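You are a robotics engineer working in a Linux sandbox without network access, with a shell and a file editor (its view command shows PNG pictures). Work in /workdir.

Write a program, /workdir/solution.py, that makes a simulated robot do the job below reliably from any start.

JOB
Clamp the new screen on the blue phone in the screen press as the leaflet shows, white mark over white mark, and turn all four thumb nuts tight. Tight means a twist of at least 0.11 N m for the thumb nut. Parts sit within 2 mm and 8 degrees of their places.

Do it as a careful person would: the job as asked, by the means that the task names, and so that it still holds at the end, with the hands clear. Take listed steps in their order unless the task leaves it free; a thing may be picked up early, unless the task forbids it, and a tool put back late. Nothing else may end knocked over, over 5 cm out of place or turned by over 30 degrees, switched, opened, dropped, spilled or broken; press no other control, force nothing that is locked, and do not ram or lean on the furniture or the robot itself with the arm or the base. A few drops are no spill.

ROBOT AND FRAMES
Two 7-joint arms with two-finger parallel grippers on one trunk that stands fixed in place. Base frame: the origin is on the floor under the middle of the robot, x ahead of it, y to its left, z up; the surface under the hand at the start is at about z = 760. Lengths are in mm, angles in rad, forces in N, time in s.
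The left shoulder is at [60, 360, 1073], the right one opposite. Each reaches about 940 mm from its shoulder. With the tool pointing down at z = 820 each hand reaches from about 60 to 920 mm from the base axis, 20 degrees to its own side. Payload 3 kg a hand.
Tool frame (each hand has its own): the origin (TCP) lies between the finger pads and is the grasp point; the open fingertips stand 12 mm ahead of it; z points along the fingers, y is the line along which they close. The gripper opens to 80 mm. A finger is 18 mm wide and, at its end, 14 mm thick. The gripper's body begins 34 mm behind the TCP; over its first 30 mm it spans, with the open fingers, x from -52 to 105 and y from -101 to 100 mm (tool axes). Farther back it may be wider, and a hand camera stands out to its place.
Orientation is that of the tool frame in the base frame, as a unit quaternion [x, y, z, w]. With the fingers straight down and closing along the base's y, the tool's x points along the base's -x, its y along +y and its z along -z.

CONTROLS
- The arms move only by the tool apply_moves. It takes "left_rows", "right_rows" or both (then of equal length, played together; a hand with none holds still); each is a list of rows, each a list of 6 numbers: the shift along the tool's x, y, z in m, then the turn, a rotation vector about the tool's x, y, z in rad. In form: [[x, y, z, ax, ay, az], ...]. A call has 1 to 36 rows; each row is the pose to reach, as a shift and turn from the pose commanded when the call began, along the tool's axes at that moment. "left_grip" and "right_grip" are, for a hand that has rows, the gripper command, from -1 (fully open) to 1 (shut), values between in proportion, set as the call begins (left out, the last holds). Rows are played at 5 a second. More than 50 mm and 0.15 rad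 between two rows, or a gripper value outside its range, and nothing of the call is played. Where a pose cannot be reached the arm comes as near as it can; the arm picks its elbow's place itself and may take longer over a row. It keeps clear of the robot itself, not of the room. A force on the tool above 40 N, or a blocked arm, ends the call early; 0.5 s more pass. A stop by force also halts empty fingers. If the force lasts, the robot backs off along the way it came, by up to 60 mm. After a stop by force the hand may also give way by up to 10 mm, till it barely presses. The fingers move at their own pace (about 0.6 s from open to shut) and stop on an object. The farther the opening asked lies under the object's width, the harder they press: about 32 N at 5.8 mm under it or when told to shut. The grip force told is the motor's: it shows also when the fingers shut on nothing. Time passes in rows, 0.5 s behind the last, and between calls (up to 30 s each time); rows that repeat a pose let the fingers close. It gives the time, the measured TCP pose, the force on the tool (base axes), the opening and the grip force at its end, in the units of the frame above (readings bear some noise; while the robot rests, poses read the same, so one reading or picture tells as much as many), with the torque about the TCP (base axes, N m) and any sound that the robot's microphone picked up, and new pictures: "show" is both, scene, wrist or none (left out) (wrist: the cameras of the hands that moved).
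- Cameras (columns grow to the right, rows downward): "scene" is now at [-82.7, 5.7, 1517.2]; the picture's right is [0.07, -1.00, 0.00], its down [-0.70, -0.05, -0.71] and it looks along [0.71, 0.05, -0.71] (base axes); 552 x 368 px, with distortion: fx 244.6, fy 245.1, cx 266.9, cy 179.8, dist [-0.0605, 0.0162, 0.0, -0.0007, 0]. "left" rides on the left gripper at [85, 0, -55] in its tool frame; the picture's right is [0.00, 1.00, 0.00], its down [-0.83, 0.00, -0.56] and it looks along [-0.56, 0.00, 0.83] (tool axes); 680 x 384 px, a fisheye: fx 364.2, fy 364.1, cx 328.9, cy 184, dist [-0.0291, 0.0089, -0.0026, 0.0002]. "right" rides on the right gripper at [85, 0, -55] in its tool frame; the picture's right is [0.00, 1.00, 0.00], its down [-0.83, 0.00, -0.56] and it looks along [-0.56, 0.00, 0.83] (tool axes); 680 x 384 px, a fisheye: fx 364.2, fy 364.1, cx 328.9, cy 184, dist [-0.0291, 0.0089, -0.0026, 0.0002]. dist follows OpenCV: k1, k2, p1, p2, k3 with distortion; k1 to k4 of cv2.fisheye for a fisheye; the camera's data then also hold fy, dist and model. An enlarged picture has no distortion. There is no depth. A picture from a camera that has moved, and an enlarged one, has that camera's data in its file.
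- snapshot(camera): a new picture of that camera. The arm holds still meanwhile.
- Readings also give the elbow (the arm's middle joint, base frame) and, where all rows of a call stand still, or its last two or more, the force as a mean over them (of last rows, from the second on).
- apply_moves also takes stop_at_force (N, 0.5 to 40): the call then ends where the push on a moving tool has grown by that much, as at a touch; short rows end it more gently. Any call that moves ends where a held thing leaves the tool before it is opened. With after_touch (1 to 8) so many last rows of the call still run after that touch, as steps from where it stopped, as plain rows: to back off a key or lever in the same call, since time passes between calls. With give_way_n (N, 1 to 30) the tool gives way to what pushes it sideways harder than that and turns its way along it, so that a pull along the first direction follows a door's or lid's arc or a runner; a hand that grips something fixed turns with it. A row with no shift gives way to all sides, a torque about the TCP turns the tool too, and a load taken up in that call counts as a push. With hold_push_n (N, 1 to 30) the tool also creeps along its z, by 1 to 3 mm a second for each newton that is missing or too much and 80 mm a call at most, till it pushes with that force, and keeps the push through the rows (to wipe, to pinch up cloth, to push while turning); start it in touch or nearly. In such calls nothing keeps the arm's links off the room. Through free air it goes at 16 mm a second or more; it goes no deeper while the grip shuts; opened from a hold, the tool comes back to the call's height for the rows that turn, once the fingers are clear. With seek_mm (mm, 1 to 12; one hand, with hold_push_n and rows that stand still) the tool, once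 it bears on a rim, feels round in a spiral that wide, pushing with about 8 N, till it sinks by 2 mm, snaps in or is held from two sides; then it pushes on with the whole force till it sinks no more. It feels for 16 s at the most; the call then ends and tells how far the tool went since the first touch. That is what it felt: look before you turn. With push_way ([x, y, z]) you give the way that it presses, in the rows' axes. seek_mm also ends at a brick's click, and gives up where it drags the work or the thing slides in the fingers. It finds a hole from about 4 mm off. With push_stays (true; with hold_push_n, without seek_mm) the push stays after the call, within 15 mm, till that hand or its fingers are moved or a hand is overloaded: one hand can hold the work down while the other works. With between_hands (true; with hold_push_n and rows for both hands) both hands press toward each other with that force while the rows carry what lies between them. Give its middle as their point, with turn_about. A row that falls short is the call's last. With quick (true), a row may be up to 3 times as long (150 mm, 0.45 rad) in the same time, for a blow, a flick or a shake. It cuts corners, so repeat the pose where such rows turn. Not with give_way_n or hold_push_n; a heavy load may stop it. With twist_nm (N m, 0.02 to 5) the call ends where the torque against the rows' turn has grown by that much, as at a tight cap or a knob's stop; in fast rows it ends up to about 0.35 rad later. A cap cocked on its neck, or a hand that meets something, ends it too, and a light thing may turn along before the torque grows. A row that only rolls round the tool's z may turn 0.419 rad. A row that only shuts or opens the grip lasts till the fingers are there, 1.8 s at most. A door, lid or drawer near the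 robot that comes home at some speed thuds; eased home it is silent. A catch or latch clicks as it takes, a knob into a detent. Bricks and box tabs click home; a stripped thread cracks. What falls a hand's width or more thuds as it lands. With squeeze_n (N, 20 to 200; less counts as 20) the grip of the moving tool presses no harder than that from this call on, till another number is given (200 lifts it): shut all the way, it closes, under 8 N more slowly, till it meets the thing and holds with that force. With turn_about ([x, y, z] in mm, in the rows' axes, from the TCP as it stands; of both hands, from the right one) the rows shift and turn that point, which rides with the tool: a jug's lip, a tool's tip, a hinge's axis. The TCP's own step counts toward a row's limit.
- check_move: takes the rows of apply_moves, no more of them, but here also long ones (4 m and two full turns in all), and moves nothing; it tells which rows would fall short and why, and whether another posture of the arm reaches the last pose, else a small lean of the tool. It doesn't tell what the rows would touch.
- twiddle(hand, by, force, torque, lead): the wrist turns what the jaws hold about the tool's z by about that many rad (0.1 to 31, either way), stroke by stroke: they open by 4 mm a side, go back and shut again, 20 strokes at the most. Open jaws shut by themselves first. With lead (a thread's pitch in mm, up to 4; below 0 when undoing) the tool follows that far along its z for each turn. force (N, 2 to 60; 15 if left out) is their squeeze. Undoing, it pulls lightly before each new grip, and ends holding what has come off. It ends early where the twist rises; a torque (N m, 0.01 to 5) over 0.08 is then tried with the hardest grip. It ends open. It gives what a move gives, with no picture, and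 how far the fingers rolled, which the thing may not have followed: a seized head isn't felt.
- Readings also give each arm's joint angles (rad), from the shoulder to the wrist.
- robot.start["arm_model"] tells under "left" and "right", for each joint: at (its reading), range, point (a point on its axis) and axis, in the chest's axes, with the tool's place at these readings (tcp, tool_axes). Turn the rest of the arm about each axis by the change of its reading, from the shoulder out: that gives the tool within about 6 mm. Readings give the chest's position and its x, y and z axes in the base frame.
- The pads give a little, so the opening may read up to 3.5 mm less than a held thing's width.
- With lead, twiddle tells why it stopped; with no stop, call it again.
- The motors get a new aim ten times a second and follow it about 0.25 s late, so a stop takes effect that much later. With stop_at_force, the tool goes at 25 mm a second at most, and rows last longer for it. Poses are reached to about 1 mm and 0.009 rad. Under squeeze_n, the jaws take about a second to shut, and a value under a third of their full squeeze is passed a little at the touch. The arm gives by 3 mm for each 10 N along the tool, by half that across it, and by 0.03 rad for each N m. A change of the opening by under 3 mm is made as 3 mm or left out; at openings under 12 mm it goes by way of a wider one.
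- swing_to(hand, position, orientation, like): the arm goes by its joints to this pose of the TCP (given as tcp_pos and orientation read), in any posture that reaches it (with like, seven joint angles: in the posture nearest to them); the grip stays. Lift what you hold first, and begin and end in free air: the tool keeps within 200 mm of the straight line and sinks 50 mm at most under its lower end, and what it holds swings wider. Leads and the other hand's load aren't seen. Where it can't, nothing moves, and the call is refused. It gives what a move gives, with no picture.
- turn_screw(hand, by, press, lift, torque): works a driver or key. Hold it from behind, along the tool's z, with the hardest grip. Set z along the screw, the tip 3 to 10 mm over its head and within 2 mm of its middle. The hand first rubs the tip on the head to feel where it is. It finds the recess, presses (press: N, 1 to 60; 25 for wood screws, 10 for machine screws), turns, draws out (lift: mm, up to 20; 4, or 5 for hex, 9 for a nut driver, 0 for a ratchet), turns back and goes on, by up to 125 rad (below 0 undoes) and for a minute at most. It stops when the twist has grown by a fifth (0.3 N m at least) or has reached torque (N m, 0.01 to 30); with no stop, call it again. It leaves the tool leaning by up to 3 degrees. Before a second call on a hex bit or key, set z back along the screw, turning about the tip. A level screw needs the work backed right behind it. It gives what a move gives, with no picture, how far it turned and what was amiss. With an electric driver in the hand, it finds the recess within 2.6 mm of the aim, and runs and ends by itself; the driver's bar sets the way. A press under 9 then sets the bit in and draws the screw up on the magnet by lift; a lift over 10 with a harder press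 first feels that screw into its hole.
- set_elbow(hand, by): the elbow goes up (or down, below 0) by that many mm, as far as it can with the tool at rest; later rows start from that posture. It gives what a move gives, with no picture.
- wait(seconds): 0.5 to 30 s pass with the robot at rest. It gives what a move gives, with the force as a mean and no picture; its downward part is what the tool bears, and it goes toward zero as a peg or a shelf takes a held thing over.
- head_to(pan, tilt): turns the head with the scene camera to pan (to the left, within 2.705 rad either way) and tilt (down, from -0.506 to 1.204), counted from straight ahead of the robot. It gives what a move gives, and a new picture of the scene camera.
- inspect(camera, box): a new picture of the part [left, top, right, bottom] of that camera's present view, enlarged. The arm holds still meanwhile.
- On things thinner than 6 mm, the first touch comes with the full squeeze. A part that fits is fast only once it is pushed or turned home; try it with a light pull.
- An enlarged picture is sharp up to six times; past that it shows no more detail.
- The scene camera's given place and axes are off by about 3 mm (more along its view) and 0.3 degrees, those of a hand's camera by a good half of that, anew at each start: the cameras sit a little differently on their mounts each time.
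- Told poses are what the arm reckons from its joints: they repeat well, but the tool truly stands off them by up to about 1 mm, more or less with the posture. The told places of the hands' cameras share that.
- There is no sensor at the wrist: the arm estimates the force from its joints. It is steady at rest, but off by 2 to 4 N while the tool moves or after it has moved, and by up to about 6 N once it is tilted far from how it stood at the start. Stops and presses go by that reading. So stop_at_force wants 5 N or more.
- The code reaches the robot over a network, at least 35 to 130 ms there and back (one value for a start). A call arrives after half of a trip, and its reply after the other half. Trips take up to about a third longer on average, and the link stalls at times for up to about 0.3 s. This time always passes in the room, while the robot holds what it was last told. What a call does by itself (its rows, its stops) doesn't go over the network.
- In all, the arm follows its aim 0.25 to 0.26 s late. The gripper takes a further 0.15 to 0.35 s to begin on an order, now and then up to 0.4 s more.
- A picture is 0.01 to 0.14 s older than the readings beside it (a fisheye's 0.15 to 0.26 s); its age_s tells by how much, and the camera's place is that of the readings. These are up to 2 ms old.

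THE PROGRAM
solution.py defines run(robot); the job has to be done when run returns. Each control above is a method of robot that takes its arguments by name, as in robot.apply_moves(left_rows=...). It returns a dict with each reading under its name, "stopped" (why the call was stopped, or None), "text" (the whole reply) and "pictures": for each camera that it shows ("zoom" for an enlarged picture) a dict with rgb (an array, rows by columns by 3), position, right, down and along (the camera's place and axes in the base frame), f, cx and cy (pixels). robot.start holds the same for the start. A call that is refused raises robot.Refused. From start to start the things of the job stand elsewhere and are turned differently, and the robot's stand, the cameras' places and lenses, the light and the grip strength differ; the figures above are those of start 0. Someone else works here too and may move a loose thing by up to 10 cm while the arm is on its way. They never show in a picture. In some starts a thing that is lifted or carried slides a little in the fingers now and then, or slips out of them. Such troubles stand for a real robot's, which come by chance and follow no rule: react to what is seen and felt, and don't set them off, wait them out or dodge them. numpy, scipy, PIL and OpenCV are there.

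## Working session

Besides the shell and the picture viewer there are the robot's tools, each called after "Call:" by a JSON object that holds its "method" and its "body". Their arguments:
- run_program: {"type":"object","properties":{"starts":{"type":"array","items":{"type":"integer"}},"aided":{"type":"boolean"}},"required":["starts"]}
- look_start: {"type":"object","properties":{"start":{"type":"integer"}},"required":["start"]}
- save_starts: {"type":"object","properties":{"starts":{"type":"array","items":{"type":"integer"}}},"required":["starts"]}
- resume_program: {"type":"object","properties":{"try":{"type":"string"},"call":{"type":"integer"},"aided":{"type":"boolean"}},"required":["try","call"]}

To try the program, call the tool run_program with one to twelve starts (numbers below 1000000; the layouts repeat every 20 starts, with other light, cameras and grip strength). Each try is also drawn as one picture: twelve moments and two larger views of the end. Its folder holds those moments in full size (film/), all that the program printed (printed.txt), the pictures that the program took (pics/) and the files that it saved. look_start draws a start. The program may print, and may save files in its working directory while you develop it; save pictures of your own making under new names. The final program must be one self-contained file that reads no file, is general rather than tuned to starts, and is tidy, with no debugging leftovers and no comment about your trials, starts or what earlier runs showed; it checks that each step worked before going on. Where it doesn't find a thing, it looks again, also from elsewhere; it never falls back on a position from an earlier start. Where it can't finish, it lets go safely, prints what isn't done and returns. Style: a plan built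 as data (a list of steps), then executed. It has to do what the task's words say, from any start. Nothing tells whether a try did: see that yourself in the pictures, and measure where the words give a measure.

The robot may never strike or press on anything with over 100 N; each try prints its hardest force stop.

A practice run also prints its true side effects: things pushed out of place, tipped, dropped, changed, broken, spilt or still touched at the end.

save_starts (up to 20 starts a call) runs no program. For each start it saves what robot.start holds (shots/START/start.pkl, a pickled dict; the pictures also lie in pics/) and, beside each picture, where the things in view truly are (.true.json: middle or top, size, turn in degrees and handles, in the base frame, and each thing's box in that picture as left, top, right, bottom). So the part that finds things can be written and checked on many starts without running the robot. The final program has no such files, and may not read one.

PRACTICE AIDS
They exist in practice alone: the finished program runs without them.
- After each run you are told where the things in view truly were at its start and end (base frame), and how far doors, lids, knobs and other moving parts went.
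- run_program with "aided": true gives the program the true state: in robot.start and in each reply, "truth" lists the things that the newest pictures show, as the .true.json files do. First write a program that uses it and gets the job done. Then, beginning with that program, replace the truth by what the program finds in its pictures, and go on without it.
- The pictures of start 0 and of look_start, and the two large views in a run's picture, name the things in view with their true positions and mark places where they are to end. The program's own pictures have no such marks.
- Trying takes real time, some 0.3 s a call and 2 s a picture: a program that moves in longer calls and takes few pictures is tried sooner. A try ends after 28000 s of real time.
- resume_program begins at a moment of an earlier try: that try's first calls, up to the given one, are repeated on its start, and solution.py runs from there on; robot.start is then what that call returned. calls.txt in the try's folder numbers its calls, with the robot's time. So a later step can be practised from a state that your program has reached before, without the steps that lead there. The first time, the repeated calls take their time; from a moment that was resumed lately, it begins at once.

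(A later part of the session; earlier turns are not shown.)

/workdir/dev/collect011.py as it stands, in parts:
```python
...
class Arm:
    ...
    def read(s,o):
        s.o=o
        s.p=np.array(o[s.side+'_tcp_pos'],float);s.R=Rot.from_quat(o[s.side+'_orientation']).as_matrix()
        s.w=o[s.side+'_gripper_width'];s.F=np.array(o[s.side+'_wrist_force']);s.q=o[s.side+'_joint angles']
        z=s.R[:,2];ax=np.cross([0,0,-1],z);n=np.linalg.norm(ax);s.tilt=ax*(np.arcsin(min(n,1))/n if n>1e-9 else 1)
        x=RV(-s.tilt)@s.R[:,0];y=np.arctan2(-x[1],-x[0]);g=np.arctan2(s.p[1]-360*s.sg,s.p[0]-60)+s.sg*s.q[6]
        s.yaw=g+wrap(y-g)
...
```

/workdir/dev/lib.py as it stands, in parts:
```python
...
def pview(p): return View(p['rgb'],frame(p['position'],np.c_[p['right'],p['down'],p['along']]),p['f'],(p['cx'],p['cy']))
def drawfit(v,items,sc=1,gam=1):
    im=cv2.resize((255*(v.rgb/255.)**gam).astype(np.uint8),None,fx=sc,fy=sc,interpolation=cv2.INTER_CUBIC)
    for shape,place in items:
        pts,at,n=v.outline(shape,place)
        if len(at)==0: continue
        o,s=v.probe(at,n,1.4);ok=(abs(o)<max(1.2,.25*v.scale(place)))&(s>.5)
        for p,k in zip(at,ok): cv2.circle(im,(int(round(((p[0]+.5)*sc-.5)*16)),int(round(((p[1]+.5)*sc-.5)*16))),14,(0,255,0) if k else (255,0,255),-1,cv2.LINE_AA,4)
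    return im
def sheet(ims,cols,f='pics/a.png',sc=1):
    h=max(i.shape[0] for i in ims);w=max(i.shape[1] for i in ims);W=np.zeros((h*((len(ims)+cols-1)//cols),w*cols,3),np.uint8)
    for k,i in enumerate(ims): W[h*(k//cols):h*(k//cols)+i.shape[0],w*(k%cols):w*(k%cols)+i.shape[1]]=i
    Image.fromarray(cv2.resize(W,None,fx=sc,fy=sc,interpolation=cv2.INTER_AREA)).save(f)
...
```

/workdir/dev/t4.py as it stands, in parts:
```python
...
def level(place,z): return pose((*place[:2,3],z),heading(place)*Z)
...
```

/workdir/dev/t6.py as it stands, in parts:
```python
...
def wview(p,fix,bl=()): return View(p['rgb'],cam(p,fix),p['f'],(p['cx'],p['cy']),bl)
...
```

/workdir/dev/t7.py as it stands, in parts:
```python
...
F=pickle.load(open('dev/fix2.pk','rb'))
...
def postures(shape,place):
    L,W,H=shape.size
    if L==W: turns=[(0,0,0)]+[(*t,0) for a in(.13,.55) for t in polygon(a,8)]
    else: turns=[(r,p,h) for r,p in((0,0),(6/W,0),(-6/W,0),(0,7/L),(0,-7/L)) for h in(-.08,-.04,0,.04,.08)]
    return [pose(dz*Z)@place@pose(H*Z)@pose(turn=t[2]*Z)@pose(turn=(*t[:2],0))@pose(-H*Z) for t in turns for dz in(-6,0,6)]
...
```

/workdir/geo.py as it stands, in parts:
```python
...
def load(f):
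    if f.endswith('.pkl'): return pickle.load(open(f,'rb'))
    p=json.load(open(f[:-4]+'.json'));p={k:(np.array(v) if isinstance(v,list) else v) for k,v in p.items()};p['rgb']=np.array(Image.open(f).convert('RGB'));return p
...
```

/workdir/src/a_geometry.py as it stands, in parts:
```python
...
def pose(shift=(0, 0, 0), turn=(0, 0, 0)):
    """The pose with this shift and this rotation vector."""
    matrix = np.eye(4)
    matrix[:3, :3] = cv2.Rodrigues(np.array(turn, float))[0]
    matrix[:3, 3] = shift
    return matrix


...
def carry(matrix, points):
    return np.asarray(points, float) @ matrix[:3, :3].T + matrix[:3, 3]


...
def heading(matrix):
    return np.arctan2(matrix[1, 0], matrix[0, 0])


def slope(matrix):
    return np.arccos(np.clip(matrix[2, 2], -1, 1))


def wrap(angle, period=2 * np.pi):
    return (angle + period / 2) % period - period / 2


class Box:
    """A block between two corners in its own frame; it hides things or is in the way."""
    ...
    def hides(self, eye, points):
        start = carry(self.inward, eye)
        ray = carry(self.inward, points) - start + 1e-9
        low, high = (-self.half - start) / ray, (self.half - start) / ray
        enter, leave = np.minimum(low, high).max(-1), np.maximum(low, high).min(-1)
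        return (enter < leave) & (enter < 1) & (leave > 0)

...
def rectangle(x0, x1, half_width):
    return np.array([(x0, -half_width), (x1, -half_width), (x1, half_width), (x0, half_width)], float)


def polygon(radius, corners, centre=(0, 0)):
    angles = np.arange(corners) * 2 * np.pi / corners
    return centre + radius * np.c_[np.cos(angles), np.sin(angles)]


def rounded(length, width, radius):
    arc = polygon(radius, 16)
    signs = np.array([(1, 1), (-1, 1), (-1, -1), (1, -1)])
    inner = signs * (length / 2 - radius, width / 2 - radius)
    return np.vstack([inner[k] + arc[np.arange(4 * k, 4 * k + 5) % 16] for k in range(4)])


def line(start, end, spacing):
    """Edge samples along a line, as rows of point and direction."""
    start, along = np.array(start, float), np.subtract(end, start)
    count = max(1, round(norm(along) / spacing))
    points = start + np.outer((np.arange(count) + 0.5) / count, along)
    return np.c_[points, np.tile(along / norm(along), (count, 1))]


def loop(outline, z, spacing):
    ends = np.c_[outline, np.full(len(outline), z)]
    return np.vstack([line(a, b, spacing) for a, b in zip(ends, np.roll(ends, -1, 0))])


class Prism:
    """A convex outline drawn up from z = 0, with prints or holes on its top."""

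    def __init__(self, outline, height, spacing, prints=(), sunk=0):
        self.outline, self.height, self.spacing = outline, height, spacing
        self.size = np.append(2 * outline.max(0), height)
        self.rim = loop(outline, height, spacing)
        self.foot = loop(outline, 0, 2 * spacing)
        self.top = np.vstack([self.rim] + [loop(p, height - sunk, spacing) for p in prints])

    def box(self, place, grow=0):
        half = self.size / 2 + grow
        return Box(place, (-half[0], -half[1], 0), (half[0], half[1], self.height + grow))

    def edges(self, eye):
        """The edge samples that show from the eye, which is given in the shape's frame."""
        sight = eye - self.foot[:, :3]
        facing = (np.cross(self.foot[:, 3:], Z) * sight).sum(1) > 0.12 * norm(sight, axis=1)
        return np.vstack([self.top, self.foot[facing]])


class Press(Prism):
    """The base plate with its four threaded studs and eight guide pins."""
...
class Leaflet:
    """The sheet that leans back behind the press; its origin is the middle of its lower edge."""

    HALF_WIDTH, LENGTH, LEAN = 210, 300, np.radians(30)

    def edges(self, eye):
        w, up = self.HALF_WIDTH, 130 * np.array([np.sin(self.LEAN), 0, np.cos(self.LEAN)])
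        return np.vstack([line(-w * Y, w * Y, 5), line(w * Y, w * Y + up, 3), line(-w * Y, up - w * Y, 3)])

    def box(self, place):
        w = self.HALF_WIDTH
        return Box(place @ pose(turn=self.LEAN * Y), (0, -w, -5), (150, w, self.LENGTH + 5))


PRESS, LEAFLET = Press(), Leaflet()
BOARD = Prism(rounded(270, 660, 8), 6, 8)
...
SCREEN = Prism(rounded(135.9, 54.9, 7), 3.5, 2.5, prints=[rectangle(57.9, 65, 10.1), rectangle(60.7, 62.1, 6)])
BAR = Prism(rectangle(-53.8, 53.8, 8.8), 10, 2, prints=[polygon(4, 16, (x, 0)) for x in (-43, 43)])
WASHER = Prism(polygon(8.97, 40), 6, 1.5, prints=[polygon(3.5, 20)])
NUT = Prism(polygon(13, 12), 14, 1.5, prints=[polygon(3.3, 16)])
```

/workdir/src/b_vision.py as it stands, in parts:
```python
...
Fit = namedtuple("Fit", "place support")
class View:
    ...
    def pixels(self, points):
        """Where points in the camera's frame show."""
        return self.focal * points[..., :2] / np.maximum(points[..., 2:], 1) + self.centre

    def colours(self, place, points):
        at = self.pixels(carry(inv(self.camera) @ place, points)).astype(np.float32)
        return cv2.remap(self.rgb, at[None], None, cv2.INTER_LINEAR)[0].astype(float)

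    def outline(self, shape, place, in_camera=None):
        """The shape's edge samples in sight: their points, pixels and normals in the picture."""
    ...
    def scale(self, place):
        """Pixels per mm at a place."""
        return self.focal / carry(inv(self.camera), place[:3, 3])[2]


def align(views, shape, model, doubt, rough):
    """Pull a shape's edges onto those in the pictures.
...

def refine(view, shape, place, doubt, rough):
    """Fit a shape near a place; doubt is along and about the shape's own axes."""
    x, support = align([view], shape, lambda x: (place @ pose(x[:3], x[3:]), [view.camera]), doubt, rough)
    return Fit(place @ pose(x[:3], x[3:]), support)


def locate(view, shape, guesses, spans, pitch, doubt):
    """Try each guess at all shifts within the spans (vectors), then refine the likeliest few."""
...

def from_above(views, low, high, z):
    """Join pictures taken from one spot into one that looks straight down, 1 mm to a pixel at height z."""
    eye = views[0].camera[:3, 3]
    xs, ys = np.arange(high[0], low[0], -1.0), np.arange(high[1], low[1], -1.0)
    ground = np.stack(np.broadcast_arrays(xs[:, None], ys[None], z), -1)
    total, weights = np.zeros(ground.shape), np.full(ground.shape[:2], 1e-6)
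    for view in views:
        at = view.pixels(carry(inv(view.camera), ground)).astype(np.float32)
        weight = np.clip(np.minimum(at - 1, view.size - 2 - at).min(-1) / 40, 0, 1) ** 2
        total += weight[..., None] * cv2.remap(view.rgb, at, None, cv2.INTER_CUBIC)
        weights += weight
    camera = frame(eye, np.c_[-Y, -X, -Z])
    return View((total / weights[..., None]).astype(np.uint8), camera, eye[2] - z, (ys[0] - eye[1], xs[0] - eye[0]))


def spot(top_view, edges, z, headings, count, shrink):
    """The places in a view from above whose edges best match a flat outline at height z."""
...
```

View /workdir/pics/a.png

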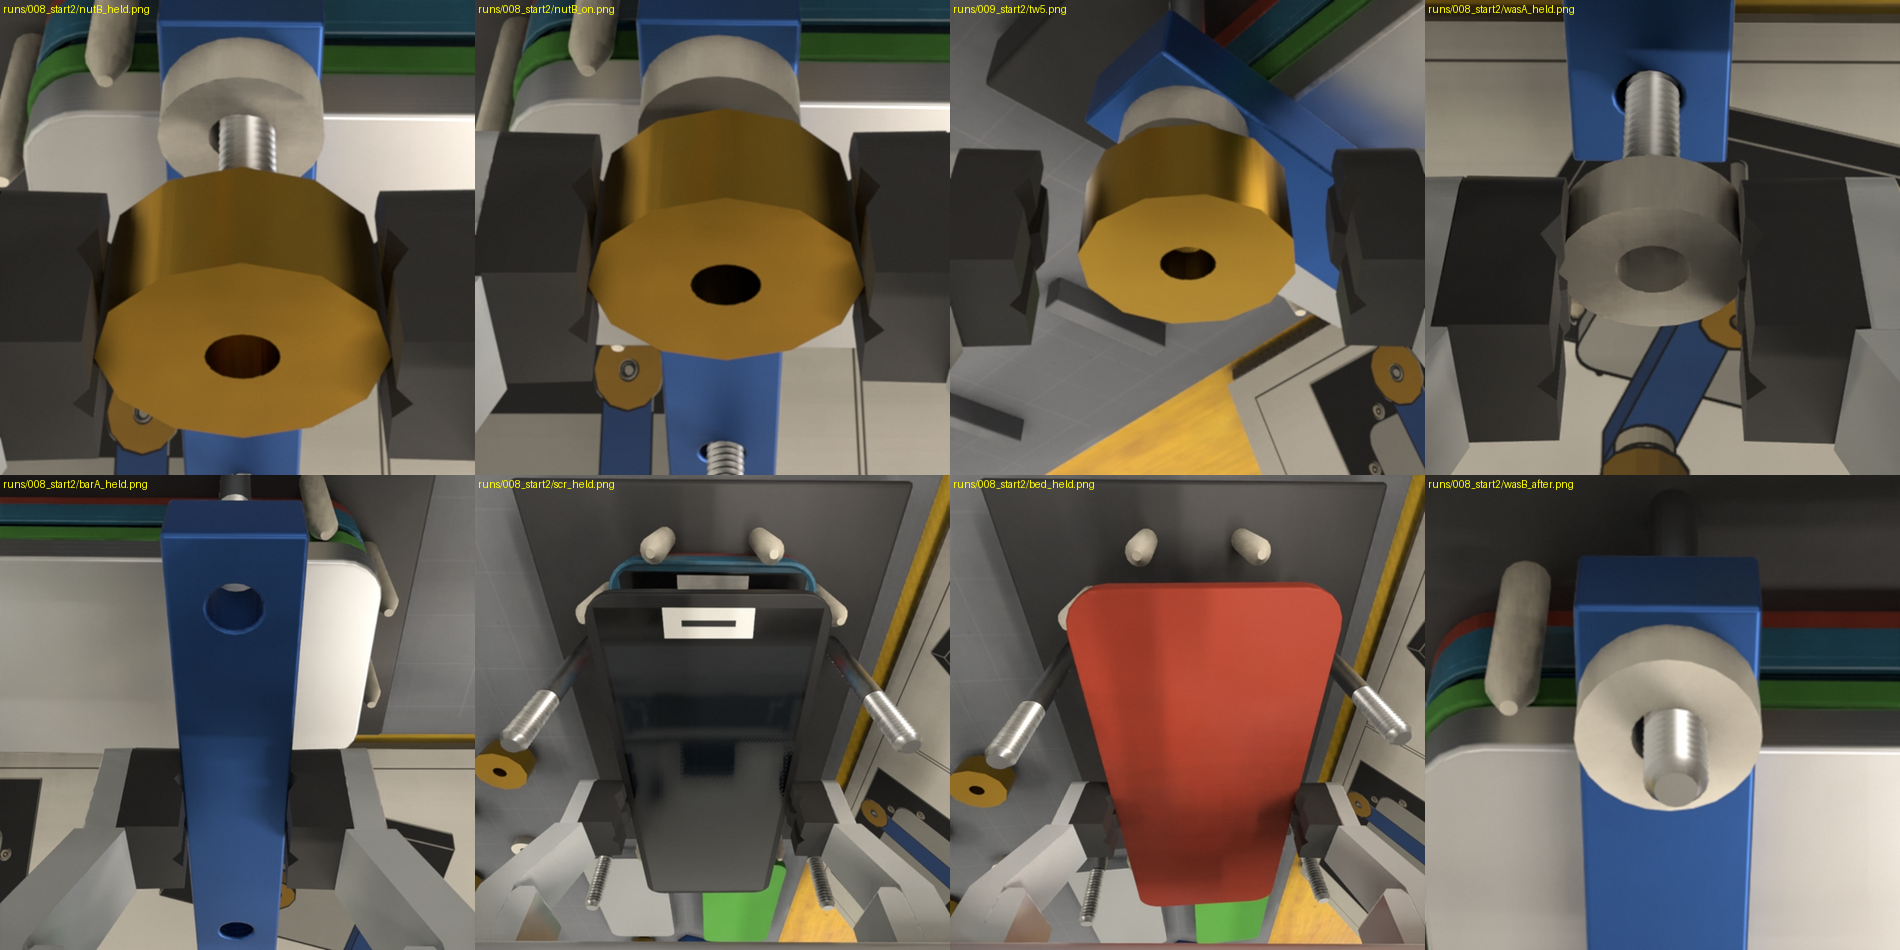

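```bash
cd /workdir; python3 - <<'EOF'
import re
s=open('src/a_geometry.py').read()
s=s.replace('''    """A convex outline drawn up from z = 0, with prints or holes on its top."""

    def __init__(self, outline, height, spacing, prints=(), sunk=0):
        self.outline, self.height, self.spacing = outline, height, spacing
''','''    """A convex outline drawn up to a height, with prints or holes on its top and maybe a collar below."""

    def __init__(self, outline, height, spacing, prints=(), sunk=0, collar=0):
        self.height, self.collar = height, collar
''').replace("self.foot = loop(outline, 0, 2 * spacing)","self.foot = loop(outline, collar, 2 * spacing)")
open('src/a_geometry.py','w').write(s)
EOF
cat > dev/t8.py <<'EOF'
src=open('dev/t7.py').read().split("ims=[]")[0];exec(src)
import re
D=[]
for s in(0,5,6,7):
    T=pickle.load(open(f'runs/011_start{s}/truth.pk','rb'));ph=[t for t in T if 'phone' in t['name']][0]['centre']
    for f in sorted(glob.glob(f'runs/011_start{s}/o_*.pkl')):
        n,i,j=re.match(r'o_([a-z]+)(\d+)_(\d)',f.split('/')[-1]).groups();t=T[int(i)];p=pickle.load(open(f,'rb'));c=np.array(t['centre'])
        if n not in('nut','bar'): continue
        side='left' if c[1]>ph[1]-195 else 'right';D.append((n,wview(p,F[s,side]),c,t))
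def go(n,sh):
    r=[]
    for nn,v,c,t in D:
        if nn!=n: continue
        h=np.radians(t['yaw'])+(np.pi/2 if n=='bar' else 0)
        fit=locate(v,sh,postures(sh,pose((c[0],c[1],766),h*Z)),[6*X,6*Y],1.2,[3,3,4,.2,.2,.3 if n=='nut' else .05])
        r.append((fit.support,carry(fit.place,sh.height/2*Z)[2]-c[2],np.degrees(slope(fit.place))-t['tilt']))
    return np.array(r)
for col in (3,3.5,4,4.5):
    r=go('nut',Prism(polygon(13.05,12),14,1.5,prints=[polygon(3.3,16)],collar=col));print('nut',col,r.mean(0),r.std(0))
for l,w,hr in((53.8,8.8,4),(53.6,8.6,4),(53.5,8.5,4),(53.6,8.6,3.8),(53.6,8.6,4.2),(53.9,8.9,4),(54,9,4)):
    r=go('bar',Prism(rectangle(-l,l,w),10,2,prints=[polygon(hr,16,(x,0)) for x in(-43,43)]));print('bar',l,w,hr,r.T.round(2).tolist())
ims=[]
for nn,v,c,t in D:
    if nn=='bar':
        fit=locate(v,BAR,postures(BAR,pose((c[0],c[1],766),(np.radians(t['yaw'])+np.pi/2)*Z)),[6*X,6*Y],1.2,[3,3,4,.2,.2,.05]);im=drawfit(v,[(BAR,fit.place)],2,.7);ims.append(im[:,440:920])
sheet(ims,8,sc=.5)
EOF
python3 dev/t8.py
```

```text
nut 3 [ 0.95  0.37 -0.23] [0.03 0.26 1.08]
nut 3.5 [ 0.98  0.31 -0.2 ] [0.04 0.28 1.11]
nut 4 [ 1.    0.38 -0.19] [0.01 0.28 1.11]
nut 4.5 [ 0.97  0.44 -0.26] [0.03 0.23 1.07]
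bar 53.8 8.8 4 [[0.96, 0.81, 0.92, 0.78, 0.96, 0.9, 0.97, 0.91], [-0.42, 2.93, -1.28, -0.64, -0.56, 1.41, -2.25, 0.77], [-0.24, 5.02, 0.99, 1.1, 0.81, 1.83, 1.07, 0.44]]
bar 53.6 8.6 4 [[0.89, 0.86, 0.92, 0.81, 0.94, 0.85, 0.99, 0.8], [2.45, 3.43, 1.75, 5.22, 2.35, 4.7, 0.68, 2.38], [-0.46, -1.34, 0.63, 2.36, 2.07, 2.47, 0.54, 1.32]]
bar 53.5 8.5 4 [[0.88, 0.84, 0.79, 0.82, 0.89, 0.81, 0.99, 0.76], [3.8, 4.22, 3.83, 6.59, 4.12, 5.36, 1.96, 2.75], [-0.56, -4.76, 0.52, 2.98, 1.9, 3.6, 1.11, 1.42]]
bar 53.6 8.6 3.8 [[0.97, 0.96, 0.89, 0.9, 0.95, 0.92, 1.0, 0.82], [2.45, 3.41, 1.62, 5.06, 2.32, 4.72, 0.79, 4.36], [-0.46, -0.94, 0.61, 3.01, 1.56, 2.54, 0.57, 0.34]]
bar 53.6 8.6 4.2 [[0.86, 0.83, 0.85, 0.82, 0.85, 0.88, 0.94, 0.77], [2.56, 3.57, 2.05, 5.15, 2.49, 4.78, 0.43, 2.35], [-0.45, -1.8, 0.81, 2.25, 1.03, 2.49, 0.45, 1.28]]
bar 53.9 8.9 4 [[0.94, 0.8, 0.92, 0.77, 0.96, 0.93, 0.94, 0.95], [-1.66, -0.33, -2.91, 0.22, -1.67, -0.03, -3.79, -1.43], [-0.05, -0.3, 1.8, 0.46, 1.48, 1.15, 1.87, 0.75]]
bar 54 9 4 [[0.95, 0.72, 0.92, 0.8, 0.92, 0.93, 0.87, 0.92], [-2.86, 1.43, -4.17, -0.29, -3.38, -1.52, -5.42, -2.74], [0.17, 7.31, 2.42, 0.49, 2.33, 0.43, 2.76, 1.4]]
```

View /workdir/pics/a.png

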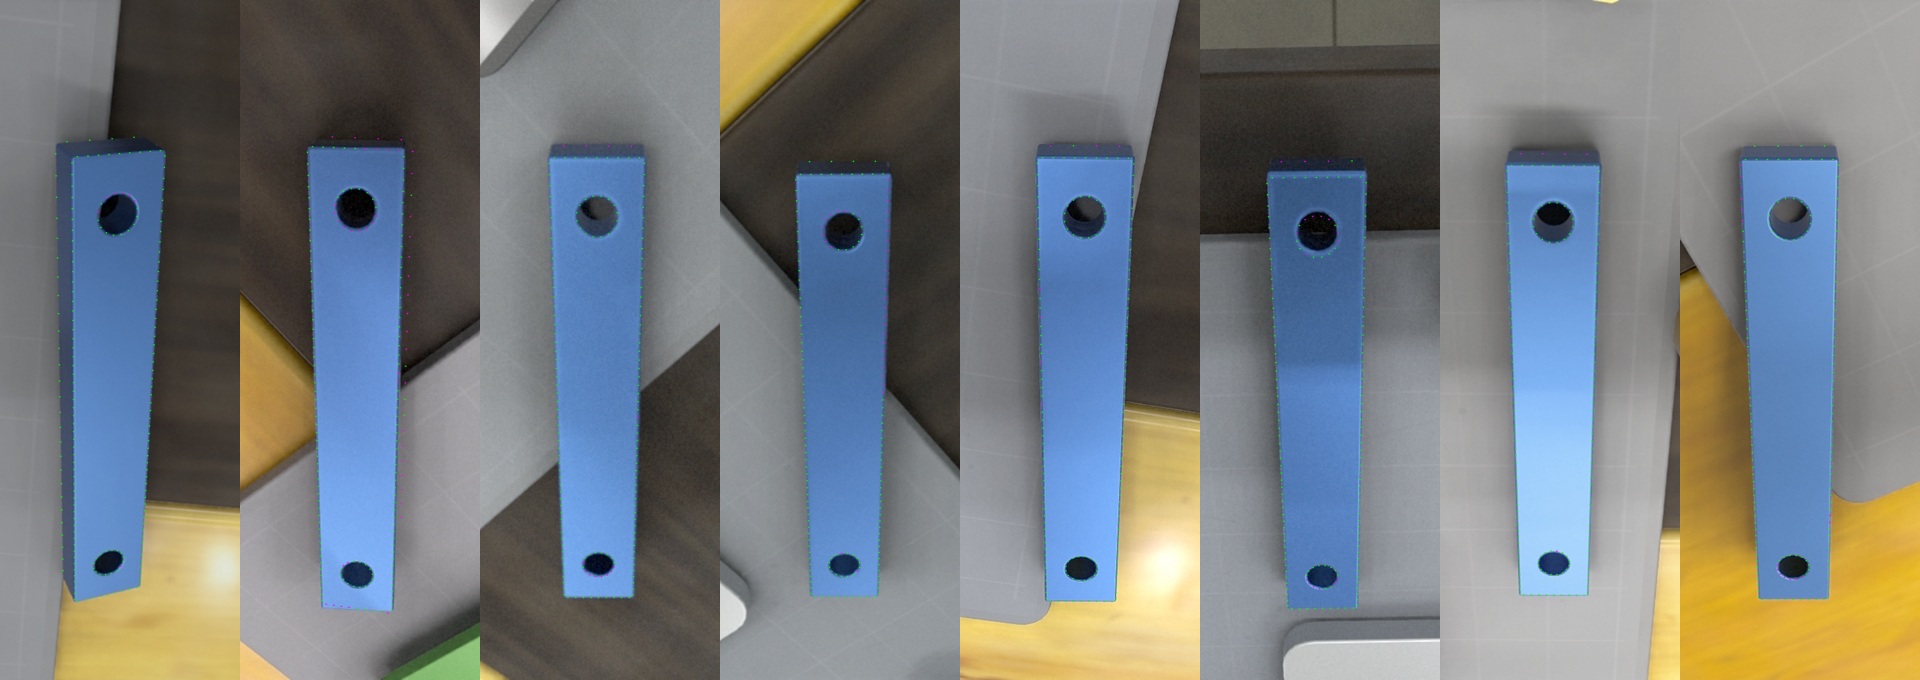

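```bash
cd /workdir; python3 - <<'EOF'
s=open('src/a_geometry.py').read()
s=s.replace('''prints=(), sunk=0, collar=0):
        self.height, self.collar = height, collar
''','''prints=(), sunk=0, collar=0, bevel=0.02):
        self.height, self.collar, self.bevel = height, collar, bevel
''')
s=s.replace("BAR = Prism(rectangle(-53.8, 53.8, 8.8), 10, 2, prints=[polygon(4, 16, (x, 0)) for x in (-43, 43)])","BAR = Prism(rectangle(-53.8, 53.8, 8.8), 10, 2, bevel=0.3, prints=[polygon(3.8, 16, (x, 0)) for x in (-43, 43)])")
s=s.replace("WASHER = Prism(polygon(8.97, 40), 6, 1.5, prints=[polygon(3.5, 20)])","WASHER = Prism(polygon(9.03, 40), 6, 1.5, prints=[polygon(3.5, 20)])")
s=s.replace("NUT = Prism(polygon(13, 12), 14, 1.5, prints=[polygon(3.3, 16)])","NUT = Prism(polygon(13.05, 12), 14, 1.5, collar=4, prints=[polygon(3.3, 16)])")
s=s.replace('''    HALF_WIDTH, LENGTH, LEAN = 210, 300, np.radians(30)
''','''    HALF_WIDTH, LENGTH, LEAN = 210, 300, np.radians(30)
    size, bevel = np.array([150, 420, 260]), 0.02
''')
open('src/a_geometry.py','w').write(s)
s=open('src/b_vision.py').read()
s=s.replace('''    x, support = align([view], shape, lambda x: (place @ pose(x[:3], x[3:]), [view.camera]), doubt, rough)
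    return Fit(place @ pose(x[:3], x[3:]), support)''','''
    def model(x):
        return place @ pose(x[:3], x[3:6]) @ np.diag([1, 1 + 2 * x[6] / shape.size[1], 1, 1]), [view.camera]

    x, support = align([view], shape, model, [*doubt, shape.bevel], rough)
    return Fit(place @ pose(x[:3], x[3:6]), support)''')
s=s.replace('"""Fit a shape near a place; doubt is along and about the shape\'s own axes."""','"""Fit a shape near a place. Doubt is along and about its own axes; a bevel blurs its width."""')
open('src/b_vision.py','w').write(s)
EOF
python3 dev/t7.py 7 | grep -E "bar|washer"
```

```text
0 bar 5 0 sup 1.00 err [-0.55  0.12 -0.53] low 760.23 [760.0, 779.0] tilt 19.8 20 0.3s
0 bar 6 0 sup 0.94 err [-1.27 -2.38  3.25] low 766.44 [760.0, 781.0] tilt 4.5 7 0.3s
0 washer 10 0 sup 1.00 err [-0.87  0.07  0.88] low 766.86 [766.0, 772.0] tilt 0.1 0 0.1s
0 washer 8 0 sup 1.00 err [ 0.    0.71 -0.39] low 765.54 [766.0, 772.0] tilt 0.5 0 0.1s
5 bar 5 0 sup 0.95 err [ 0.64  0.23 -0.99] low 764.28 [766.0, 776.0] tilt 0.8 0 0.3s
5 bar 6 0 sup 0.93 err [ 1.15 -1.36  3.7 ] low 767.89 [766.0, 776.0] tilt 2.0 0 0.3s
5 washer 10 0 sup 1.00 err [ 0.28 -0.1   0.22] low 766.15 [766.0, 772.0] tilt 0.4 0 0.1s
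5 washer 7 0 sup 1.00 err [-0.97  0.63  1.29] low 761.00 [758.0, 777.0] tilt 31.7 36 0.1s
5 washer 7 1 sup 0.97 err [0.41 1.27 1.32] low 760.57 [758.0, 777.0] tilt 36.4 36 0.1s
5 washer 8 0 sup 1.00 err [-0.09 -0.17  0.49] low 766.44 [766.0, 772.0] tilt 0.3 0 0.1s
6 bar 5 0 sup 0.92 err [-0.01  0.85  0.67] low 766.44 [766.0, 776.0] tilt 0.5 0 0.3s
6 bar 6 0 sup 0.99 err [ 0.27  0.38 -0.41] low 765.40 [766.0, 776.0] tilt 0.3 0 0.3s
6 washer 10 0 sup 1.00 err [0.13 0.67 0.4 ] low 766.35 [766.0, 772.0] tilt 0.4 0 0.1s
6 washer 8 0 sup 1.00 err [0.01 0.65 0.65] low 766.63 [766.0, 772.0] tilt 0.1 0 0.1s
7 bar 5 0 sup 0.96 err [-0.5  -0.17  0.88] low 766.03 [766.0, 776.0] tilt 0.9 0 0.3s
7 bar 6 0 sup 0.91 err [ 1.67 -0.44 -4.97] low 757.87 [766.0, 776.0] tilt 3.4 0 0.3s
7 washer 10 0 sup 1.00 err [-0.53  0.04  0.14] low 760.11 [760.0, 766.0] tilt 0.2 0 0.1s
7 washer 8 0 sup 0.99 err [-0.26 -0.19  0.35] low 766.29 [766.0, 772.0] tilt 0.4 0 0.1s
```

```bash
cd /workdir; cat > dev/t9.py <<'EOF'
src=open('dev/t8.py').read().split("def go(")[0];exec(src)
import copy
def mk(sp,hr,l,n=24):
    b=Prism(rectangle(-l,l,8.8),10,2,bevel=.3,prints=[polygon(hr,16,(x,0)) for x in(-43,43)])
    o=rectangle(-l,l,8.8);e=np.c_[o,[10]*4]
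    b.top=np.vstack([line(e[0],e[1],sp),line(e[1],e[2],1),line(e[2],e[3],sp),line(e[3],e[0],1)]+[loop(polygon(hr,n,(x,0)),10,9) for x in(-43,43)])
    return b
for nm,sh in(('old',BAR),('4/3.8',mk(4,3.8,53.8)),('4/3.9',mk(4,3.9,53.8)),('4/3.7',mk(4,3.7,53.8)),('4/3.8/53.6',mk(4,3.8,53.6)),('4/3.8/54',mk(4,3.8,54))):
    r=[]
    for nn,v,c,t in D:
        if nn!='bar': continue
        h=np.radians(t['yaw'])+np.pi/2
        for k in range(1):
            fit=locate(v,sh,postures(sh,pose((c[0]+2,c[1]+1,766),(h+.01)*Z)),[6*X,6*Y],1.2,[3,3,4,.2,.2,.05]);a=(fit.support,carry(fit.place,5*Z)[2]-c[2])
            for _ in range(3): fit=refine(v,sh,fit.place,[3,3,4,.2,.2,.05],1)
            r.append((*a,fit.support,carry(fit.place,5*Z)[2]-c[2],np.degrees(slope(fit.place))-t['tilt']))
    print(nm);print(np.array(r).T)
EOF
python3 dev/t9.py
```

```text
old
[[ 1.    0.94  0.95  0.94  0.92  1.    0.96  0.91]
 [-0.53  3.25 -0.97  3.77  2.02 -0.42  0.93 -5.01]
 [ 1.    0.94  0.92  0.89  0.92  0.97  0.95  0.92]
 [-0.23  3.97 -3.23  6.82  0.86  0.78  0.99 -3.9 ]
 [-0.24 -2.55  2.22  4.15  0.59  0.57  0.96  2.6 ]]
4/3.8
[[ 1.    0.98  0.94  0.88  0.92  0.94  0.94  0.89]
 [-0.4   0.56 -2.6   4.71  0.96  1.68  0.75  1.  ]
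 [ 1.    0.98  0.93  0.95  0.9   0.92  0.94  0.86]
 [ 0.31  0.59 -0.97  2.33  0.02  0.73  0.85 -0.63]
 [-0.19 -0.85  0.74  1.04  0.53  0.55  0.87  0.4 ]]
4/3.9
[[ 0.98  0.89  0.92  0.83  0.96  0.9   1.    0.92]
 [-0.12  3.87  0.51 -0.35  0.94 -0.41  0.46 -0.78]
 [ 0.98  0.87  0.91  0.77  0.96  0.9   1.    0.92]
 [-0.38  0.77 -1.59  2.31 -0.46 -0.55  0.54 -1.03]
 [-0.12 -0.82  1.14  0.99  0.77  0.44  0.63  0.63]]
4/3.7
[[ 1.    0.97  0.88  0.95  0.88  1.    0.9   0.86]
 [ 0.32  0.66 -3.86  1.7   1.81  0.14  1.56  1.06]
 [ 1.    0.94  0.86  0.94  0.85  0.98  0.89  0.82]
 [ 0.25  0.77 -1.97  2.16  0.7   1.48  1.21 -0.45]
 [-0.19 -1.13  1.37  0.98  0.56  0.99  1.12  0.35]]
4/3.8/53.6
[[ 0.97  0.94  0.86  0.88  0.96  0.89  0.99  0.89]
 [ 0.91  1.13  0.81  3.31  1.68  1.53  2.01 -2.9 ]
 [ 0.97  0.96  0.85  0.88  0.93  0.9   0.99  0.87]
 [ 0.73  1.38  0.96  2.71  0.89  1.9   1.68 -1.17]
 [-0.21 -0.99  0.19  0.97  0.64  0.94  1.05  1.07]]
4/3.8/54
[[ 1.    0.98  0.91  0.88  0.9   0.99  0.92  0.88]
 [-1.23  0.05 -2.44 -0.64 -0.23 -1.39  0.44 -2.41]
 [ 1.    0.98  0.91  0.83  0.89  0.99  0.92  0.86]
 [-0.72  0.06 -3.07  1.39 -0.48 -0.53  0.49 -1.65]
 [-0.1  -0.95  1.7   0.75  0.46  0.26  0.98  0.71]]
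```

```bash
cd /workdir; python3 - <<'EOF'
s=open('src/b_vision.py').read()
a=s.index('def refine(');b=s.index('def from_above(')
s=s[:a]+'''def refine(views, shape, place, doubt, rough):
    """Fit a shape near a place. Doubt is along and about its own axes; a bevel blurs its width."""

    def model(x):
        widened = np.diag([1, 1 + 2 * x[6] / shape.size[1], 1, 1])
        return place @ pose(x[:3], x[3:6]) @ widened, [view.camera for view in views]

    x, support = align(views, shape, model, [*doubt, shape.bevel], rough)
    return Fit(place @ pose(x[:3], x[3:6]), support)


def locate(view, shape, guesses, spans, pitch, doubt):
    """Try each guess at all shifts within the spans (vectors), then refine the likeliest few."""
    shrink = max(1.0, 0.8 * pitch * view.scale(guesses[0]))
    grain = view.grain(shrink)
    counts = [int(np.ceil(norm(span) / pitch)) for span in spans]
    shifts = np.array(list(product(*(np.linspace(-1, 1, 2 * n + 1) for n in counts)))) @ np.array(spans, float)
    inward, found = inv(view.camera), []
    for guess in guesses:
        points, _, normal = view.outline(shape, guess)
        if len(points) < 12:
            continue
        at = view.pixels(carry(inward @ guess, points) + (shifts @ inward[:3, :3].T)[:, None])
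        cell = np.clip(((at + 0.5) / shrink).astype(int), 0, np.array(grain.shape[::-1]) - 1)
        score = (grain[cell[..., 1], cell[..., 0]] * (normal @ (1, -1j)) ** 2).real.mean(1)
        found.append((score.max(), pose(shifts[score.argmax()]) @ guess))
    found.sort(key=lambda f: -f[0])
    fits = [refine([view], shape, place, doubt, pitch) for _, place in found[:6]]
    return max(fits, key=lambda fit: fit.support, default=Fit(guesses[0], 0.0))


'''+s[b:]
open('src/b_vision.py','w').write(s)
s=open('src/a_geometry.py').read()
a=s.index('PRESS, LEAFLET = Press()')
s=s[:a]+'''class Part(Prism):
    """A kind of part. Its symmetry is 1, 2, or 0 if it is round."""

    def __init__(self, name, symmetry, *prism, **details):
        super().__init__(*prism, **details)
        self.name, self.symmetry = name, symmetry


PRESS, LEAFLET, BOARD = Press(), Leaflet(), Prism(rounded(270, 660, 8), 6, 8)
BED_PAD = Part("red bed pad", 2, rounded(139.6, 58.6, 9), 5, 3)
PHONE = Part("blue phone", 1, rounded(139.8, 58.8, 9), 9, 3, sunk=2, prints=[
    rectangle(-64.3, 56.1, 23.6), rectangle(24, 52.1, 20), rectangle(15, 19.9, 20),
    rectangle(-60.1, -44.1, 8), rectangle(57.9, 66, 10.1)])
SCREEN = Part("new screen", 1, rounded(135.9, 54.9, 7), 3.5, 2.5, prints=[
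    rectangle(57.9, 65, 10.1), rectangle(60.7, 62.1, 6)])
CUSHION = Part("green cushion pad", 2, rounded(139.6, 58.6, 9), 5, 3)
PLATE = Part("press plate", 2, rounded(139.4, 58.4, 9), 8, 3)
BAR = Part("clamp bar", 2, rectangle(-53.8, 53.8, 8.8), 10, 3, bevel=0.3, prints=[
    polygon(3.85, 24, (x, 0)) for x in (-43, 43)])
WASHER = Part("washer", 0, polygon(9.03, 40), 6, 1.5, prints=[polygon(3.5, 20)])
NUT = Part("thumb nut", 0, polygon(13.05, 12), 14, 1.5, collar=4, prints=[polygon(3.3, 16)])
'''
s=s.replace('''def wrap(angle''','''def level(matrix, z):
    """The upright pose with the same heading at height z."""
    return pose((*matrix[:2, 3], z), heading(matrix) * Z)


def wrap(angle''')
open('src/a_geometry.py','w').write(s)
EOF
cat > src/c_survey.py <<'EOF'


# ---------------------------------------------------------------------------------------- survey

TABLE_Z = 760
BOARD_Z = TABLE_Z + BOARD.height
LYING_FLAT = (3, 3, 3, 0.001, 0.001, 0.05)
LYING_ANYHOW = (3, 3, 4, 0.2, 0.2, 0.15)
HALF_TURN = np.radians(np.arange(-90, 90, 3))


class Thing:
    """A part that lies somewhere."""

    def __init__(self, part, place):
        self.part, self.place = part, place

    def box(self, grow=0):
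        return self.part.box(self.place, grow)


def find_board(top):
    guess = spot(top, BOARD.rim, BOARD_Z, np.radians(np.arange(-30, 31)), 1, 3)[0].place
    return refine([top], BOARD, level(guess, TABLE_Z), (5, 5, 10, 0.006, 0.006, 0.02), 5)


def find_press(top, board):
    spots = spot(top, PRESS.rim, BOARD_Z + PRESS.DECK, HALF_TURN, 12, 2)
    guesses = [level(s.place, BOARD_Z) for s in spots if on_bench(board, s.place)][:5]
    fits = [locate(top, PRESS, [guess], [3 * X, 3 * Y], 1, LYING_FLAT) for guess in guesses]
    return max(fits, key=lambda fit: fit.support, default=Fit(board, 0.0))


def find_leaflet(top, board):
    guess = board @ pose((BOARD.size[0] / 2 + 10, 0, 5))
    return locate(top, LEAFLET, [guess], [30 * X, 150 * Y], 1.5, (3, 3, 0.1, 0.001, 0.001, 0.02))


def on_bench(board, place):
    """Whether a place lies on the board or close to it."""
    return (np.abs(carry(inv(board), place[:3, 3])[:2]) < BOARD.size[:2] / 2 + 125).all()


def grid(xs, ys, z):
    return [(x, y, z) for x in xs for y in ys]


def tell_flat(top, place, grey):
    """Which of the five flat parts has its top face at this place, and which way round."""

    def fitted(part):
        guess = pose(-part.height * Z) @ place
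        return locate(top, part, [guess, guess @ pose(turn=np.pi * Z)], [2 * X, 2 * Y], 1, LYING_FLAT)

    red, green, blue = np.median(top.colours(place, grid(np.linspace(-55, 55, 9), (-15, 0, 15), 0)), 0) / grey
    if red > 1.6 * green:
        return Thing(BED_PAD, fitted(BED_PAD).place)
    if green > 1.25 * red and green > 1.4 * blue:
        return Thing(CUSHION, fitted(CUSHION).place)
    phone = fitted(PHONE)
    if phone.support > 0.75:
        return Thing(PHONE, phone.place)
    ends = [np.median(top.colours(place, grid(side * np.array([59, 64]), (-8, 8), 0)) / grey) /
            np.median(top.colours(place, grid(side * np.array([59, 64]), (-17, 17), 0)) / grey) for side in (1, -1)]
    print("ends", np.round(ends, 2))
    if max(ends) > 1.25:
        return Thing(SCREEN, pose(-SCREEN.height * Z) @ place @ pose(turn=np.argmax(ends) * np.pi * Z))
    return Thing(PLATE, fitted(PLATE).place)


def find_things(top, board, blockers, z=BOARD_Z):
    """The loose parts that lie at about height z in a view from above."""
    grey = np.median(top.colours(board, grid(np.linspace(-120, 120, 13), np.linspace(-310, 310, 31), 6)), 0)
    things = []

    def spots(edges, height, headings, shrink, least):
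        for found in spot(top, edges, z + height, headings, 40, shrink):
            middle = found.place[:3, 3]
            taken = blockers + [thing.box(3) for thing in things]
            if found.support > least and on_bench(board, found.place):
                if not any(box.hides(top.camera[:3, 3], middle) for box in taken):
                    yield found.place

    def tint(place, points):
        return np.median(top.colours(place, points), 0) / grey

    for place in spots(loop(rounded(138, 57, 8), 0, 3), 10, HALF_TURN, 2, 0.78):
        things.append(tell_flat(top, place, grey))
    for place in spots(BAR.top, 10, HALF_TURN, 1.5, 0.66):
        red, _, blue = tint(place, grid(np.linspace(-30, 30, 9), (-4, 0, 4), 0))
        if blue > 1.7 * red:
            things.append(Thing(BAR, pose(-BAR.height * Z) @ place))
    knob = np.vstack([loop(polygon(12.8, 40), 0, 9), loop(polygon(3.3, 16), 0, 9)])
    for part, edges, ring, least in ((NUT, knob, 8, 0.72), (WASHER, WASHER.top, 6.2, 0.66)):
        for place in spots(edges, part.height - 1, [0], 1, least):
            red, _, blue = tint(place, loop(polygon(ring, 12), 0, 9)[:, :3])
            if blue < 1.4 * red:
                things.append(Thing(part, pose(-part.height * Z) @ place))
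    return things
EOF
cat > dev/s1.py <<'EOF'
exec(open('dev/lib.py').read())
for s in range(20,30):
    D=pickle.load(open(f'runs/014_start{s}/D.pk','rb'));t0=time.time()
    V=[pview(p) for p in D['tiles']];fb=find_board(from_above(V,(220,-560),(900,620),770));board=level(fb.place,760)
    for w in V: w.camera=board@inv(fb.place)@w.camera
    top=from_above(V,(220,-560),(900,620),770);pr=find_press(top,board);lf=find_leaflet(top,board)
    th=find_things(top,board,[LEAFLET.box(lf.place),Box(pr.place,(-56,-88,0),(56,88,16))])
    T=D['truth'];ph=[t for t in T if 'phone' in t['name']][0]['centre'];off=np.array([ph[0]+62,ph[1]-195])-pr.place[:2,3]
    r=[]
    for t in th:
        c=carry(t.place,t.part.height/2*Z)[:2]+off;d,n=min((np.hypot(*(c-q['centre'][:2])),q['name']) for q in T)
        r.append(f"{t.part.name.split()[-1]}{'' if n.split()[-1]==t.part.name.split()[-1] else '!!'+n}:{d:.0f}"+(f"@{np.degrees(heading(t.place)):.0f}" if t.part.symmetry==1 else ''))
    print(s,len(th),np.round([fb.support,pr.support,lf.support],2),off,' '.join(r),round(time.time()-t0,1))
EOF
python3 dev/s1.py
```

```text
ends [1. 1.]
ends [1.   1.14]
20 15 [0.86 0.91 1.  ] [ 0.09 -1.32] plate:0 pad:4 pad:3 phone:2@90 plate!!new screen:2 bar:1 bar:1 nut:4 nut:3 nut:3 nut:2 washer:3 washer:3 washer:3 washer:3 6.2
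ends [1. 1.]
ends [1.05 1.36]
21 15 [0.81 0.94 0.99] [-3.03 -7.41] plate:1 pad:3 pad:3 phone:3@90 screen:6@90 bar:3 bar:1 nut:3 nut:3 nut:4 nut:1 washer:3 washer:3 washer:4 washer:3 6.1
ends [1. 1.]
ends [1.02 2.15]
ends [1.01 0.99]
ends [1.02 1.08]
22 17 [0.92 0.86 1.  ] [-0.13 -3.48] plate:1 pad:2 pad:4 phone:2@90 screen:2@90 plate!!thick washer:114 plate!!thick washer:139 bar:2 bar:3 nut:3 nut:3 nut:3 nut:4 washer:3 washer:3 washer:1 washer:1 6.1
ends [1. 1.]
ends [1.03 1.11]
23 15 [0.77 0.91 0.99] [-5.2  -3.12] plate:1 pad:2 pad:3 phone:1@90 plate!!new screen:4 bar:3 bar:2 nut:3 nut:3 nut:2 nut:3 washer:2 washer:5 washer:4 washer:3 6.2
ends [1.   1.01]
ends [1.06 1.62]
24 15 [0.83 0.91 1.  ] [ 4.49 -5.93] plate:1 pad:1 pad:2 phone:0@90 screen:2@90 bar:1 bar:1 nut:2 nut:2 nut:2 nut:5 washer:2 washer:3 washer:3 washer:3 6.1
ends [0.99 1.  ]
ends [1.05 1.62]
25 15 [0.81 0.91 0.99] [-0.61 -1.31] plate:1 pad:2 phone:1@90 pad:2 screen:5@90 bar:3 bar:1 nut:2 nut:3 nut:2 nut:6 washer:1 washer:3 washer:2 washer:1 6.3
ends [1.01 1.01]
ends [1.   2.42]
26 15 [0.82 0.89 0.99] [7.01 1.04] plate:3 pad:2 pad:2 phone:2@90 screen:3@90 bar:2 bar:3 nut:3 nut:2 nut:1 nut:4 washer:2 washer:2 washer:2 washer:2 6.4
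ends [1.01 1.  ]
ends [0.99 2.38]
27 15 [0.8  0.84 1.  ] [-0.32  5.24] plate:1 phone:2@90 pad:1 pad:2 screen:2@90 bar:2 bar:1 nut:3 nut:0 nut:2 nut:5 washer:1 washer:2 washer:2 washer:1 6.4
ends [1. 1.]
ends [1.02 1.99]
28 15 [0.76 0.92 0.99] [-2.85 -0.62] plate:3 pad:3 pad:1 phone:3@90 screen:5@90 bar:2 bar:2 nut:3 nut:3 nut:6 nut:2 washer:1 washer:2 washer:1 washer:2 6.3
ends [1. 1.]
ends [0.97 2.11]
29 15 [0.71 0.84 1.  ] [3.15 1.68] plate:0 pad:2 phone:1@90 pad:2 screen:3@90 bar:2 bar:3 nut:2 nut:2 nut:2 nut:2 washer:2 washer:2 washer:3 washer:0 6.5
```

```bash
cd /workdir; cat > dev/s2.py <<'EOF'
exec(open('dev/lib.py').read())
ims=[]
for s in (22,23):
    D=pickle.load(open(f'runs/014_start{s}/D.pk','rb'));t0=time.time()
    V=[pview(p) for p in D['tiles']];fb=find_board(from_above(V,(220,-560),(900,620),770));board=level(fb.place,760)
    for w in V: w.camera=board@inv(fb.place)@w.camera
    top=from_above(V,(220,-560),(900,620),770);pr=find_press(top,board);lf=find_leaflet(top,board)
    th=find_things(top,board,[LEAFLET.box(lf.place),Box(pr.place,(-56,-88,0),(56,88,16))])
    ims.append(drawfit(top,[(t.part,t.place) for t in th]+[(PRESS,pr.place)],1))
    print([round(f.support,2) for f in spot(top,loop(rounded(138,57,8),0,3),776,HALF_TURN,20,2) if on_bench(board,f.place)])
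sheet(ims,1)
EOF
python3 dev/s2.py
```

```text
ends [1. 1.]
ends [1.02 2.15]
ends [1.01 0.99]
ends [1.02 1.08]
[np.float64(0.99), np.float64(0.98), np.float64(0.97), np.float64(0.95), np.float64(0.92), np.float64(0.83), np.float64(0.78), np.float64(0.75), np.float64(0.72), np.float64(0.71), np.float64(0.69), np.float64(0.68), np.float64(0.68), np.float64(0.66), np.float64(0.66), np.float64(0.66), np.float64(0.65)]
ends [1. 1.]
ends [1.03 1.11]
[np.float64(0.99), np.float64(0.98), np.float64(0.98), np.float64(0.97), np.float64(0.91), np.float64(0.74), np.float64(0.71), np.float64(0.71), np.float64(0.7), np.float64(0.69), np.float64(0.68), np.float64(0.67), np.float64(0.64), np.float64(0.64), np.float64(0.64)]
```

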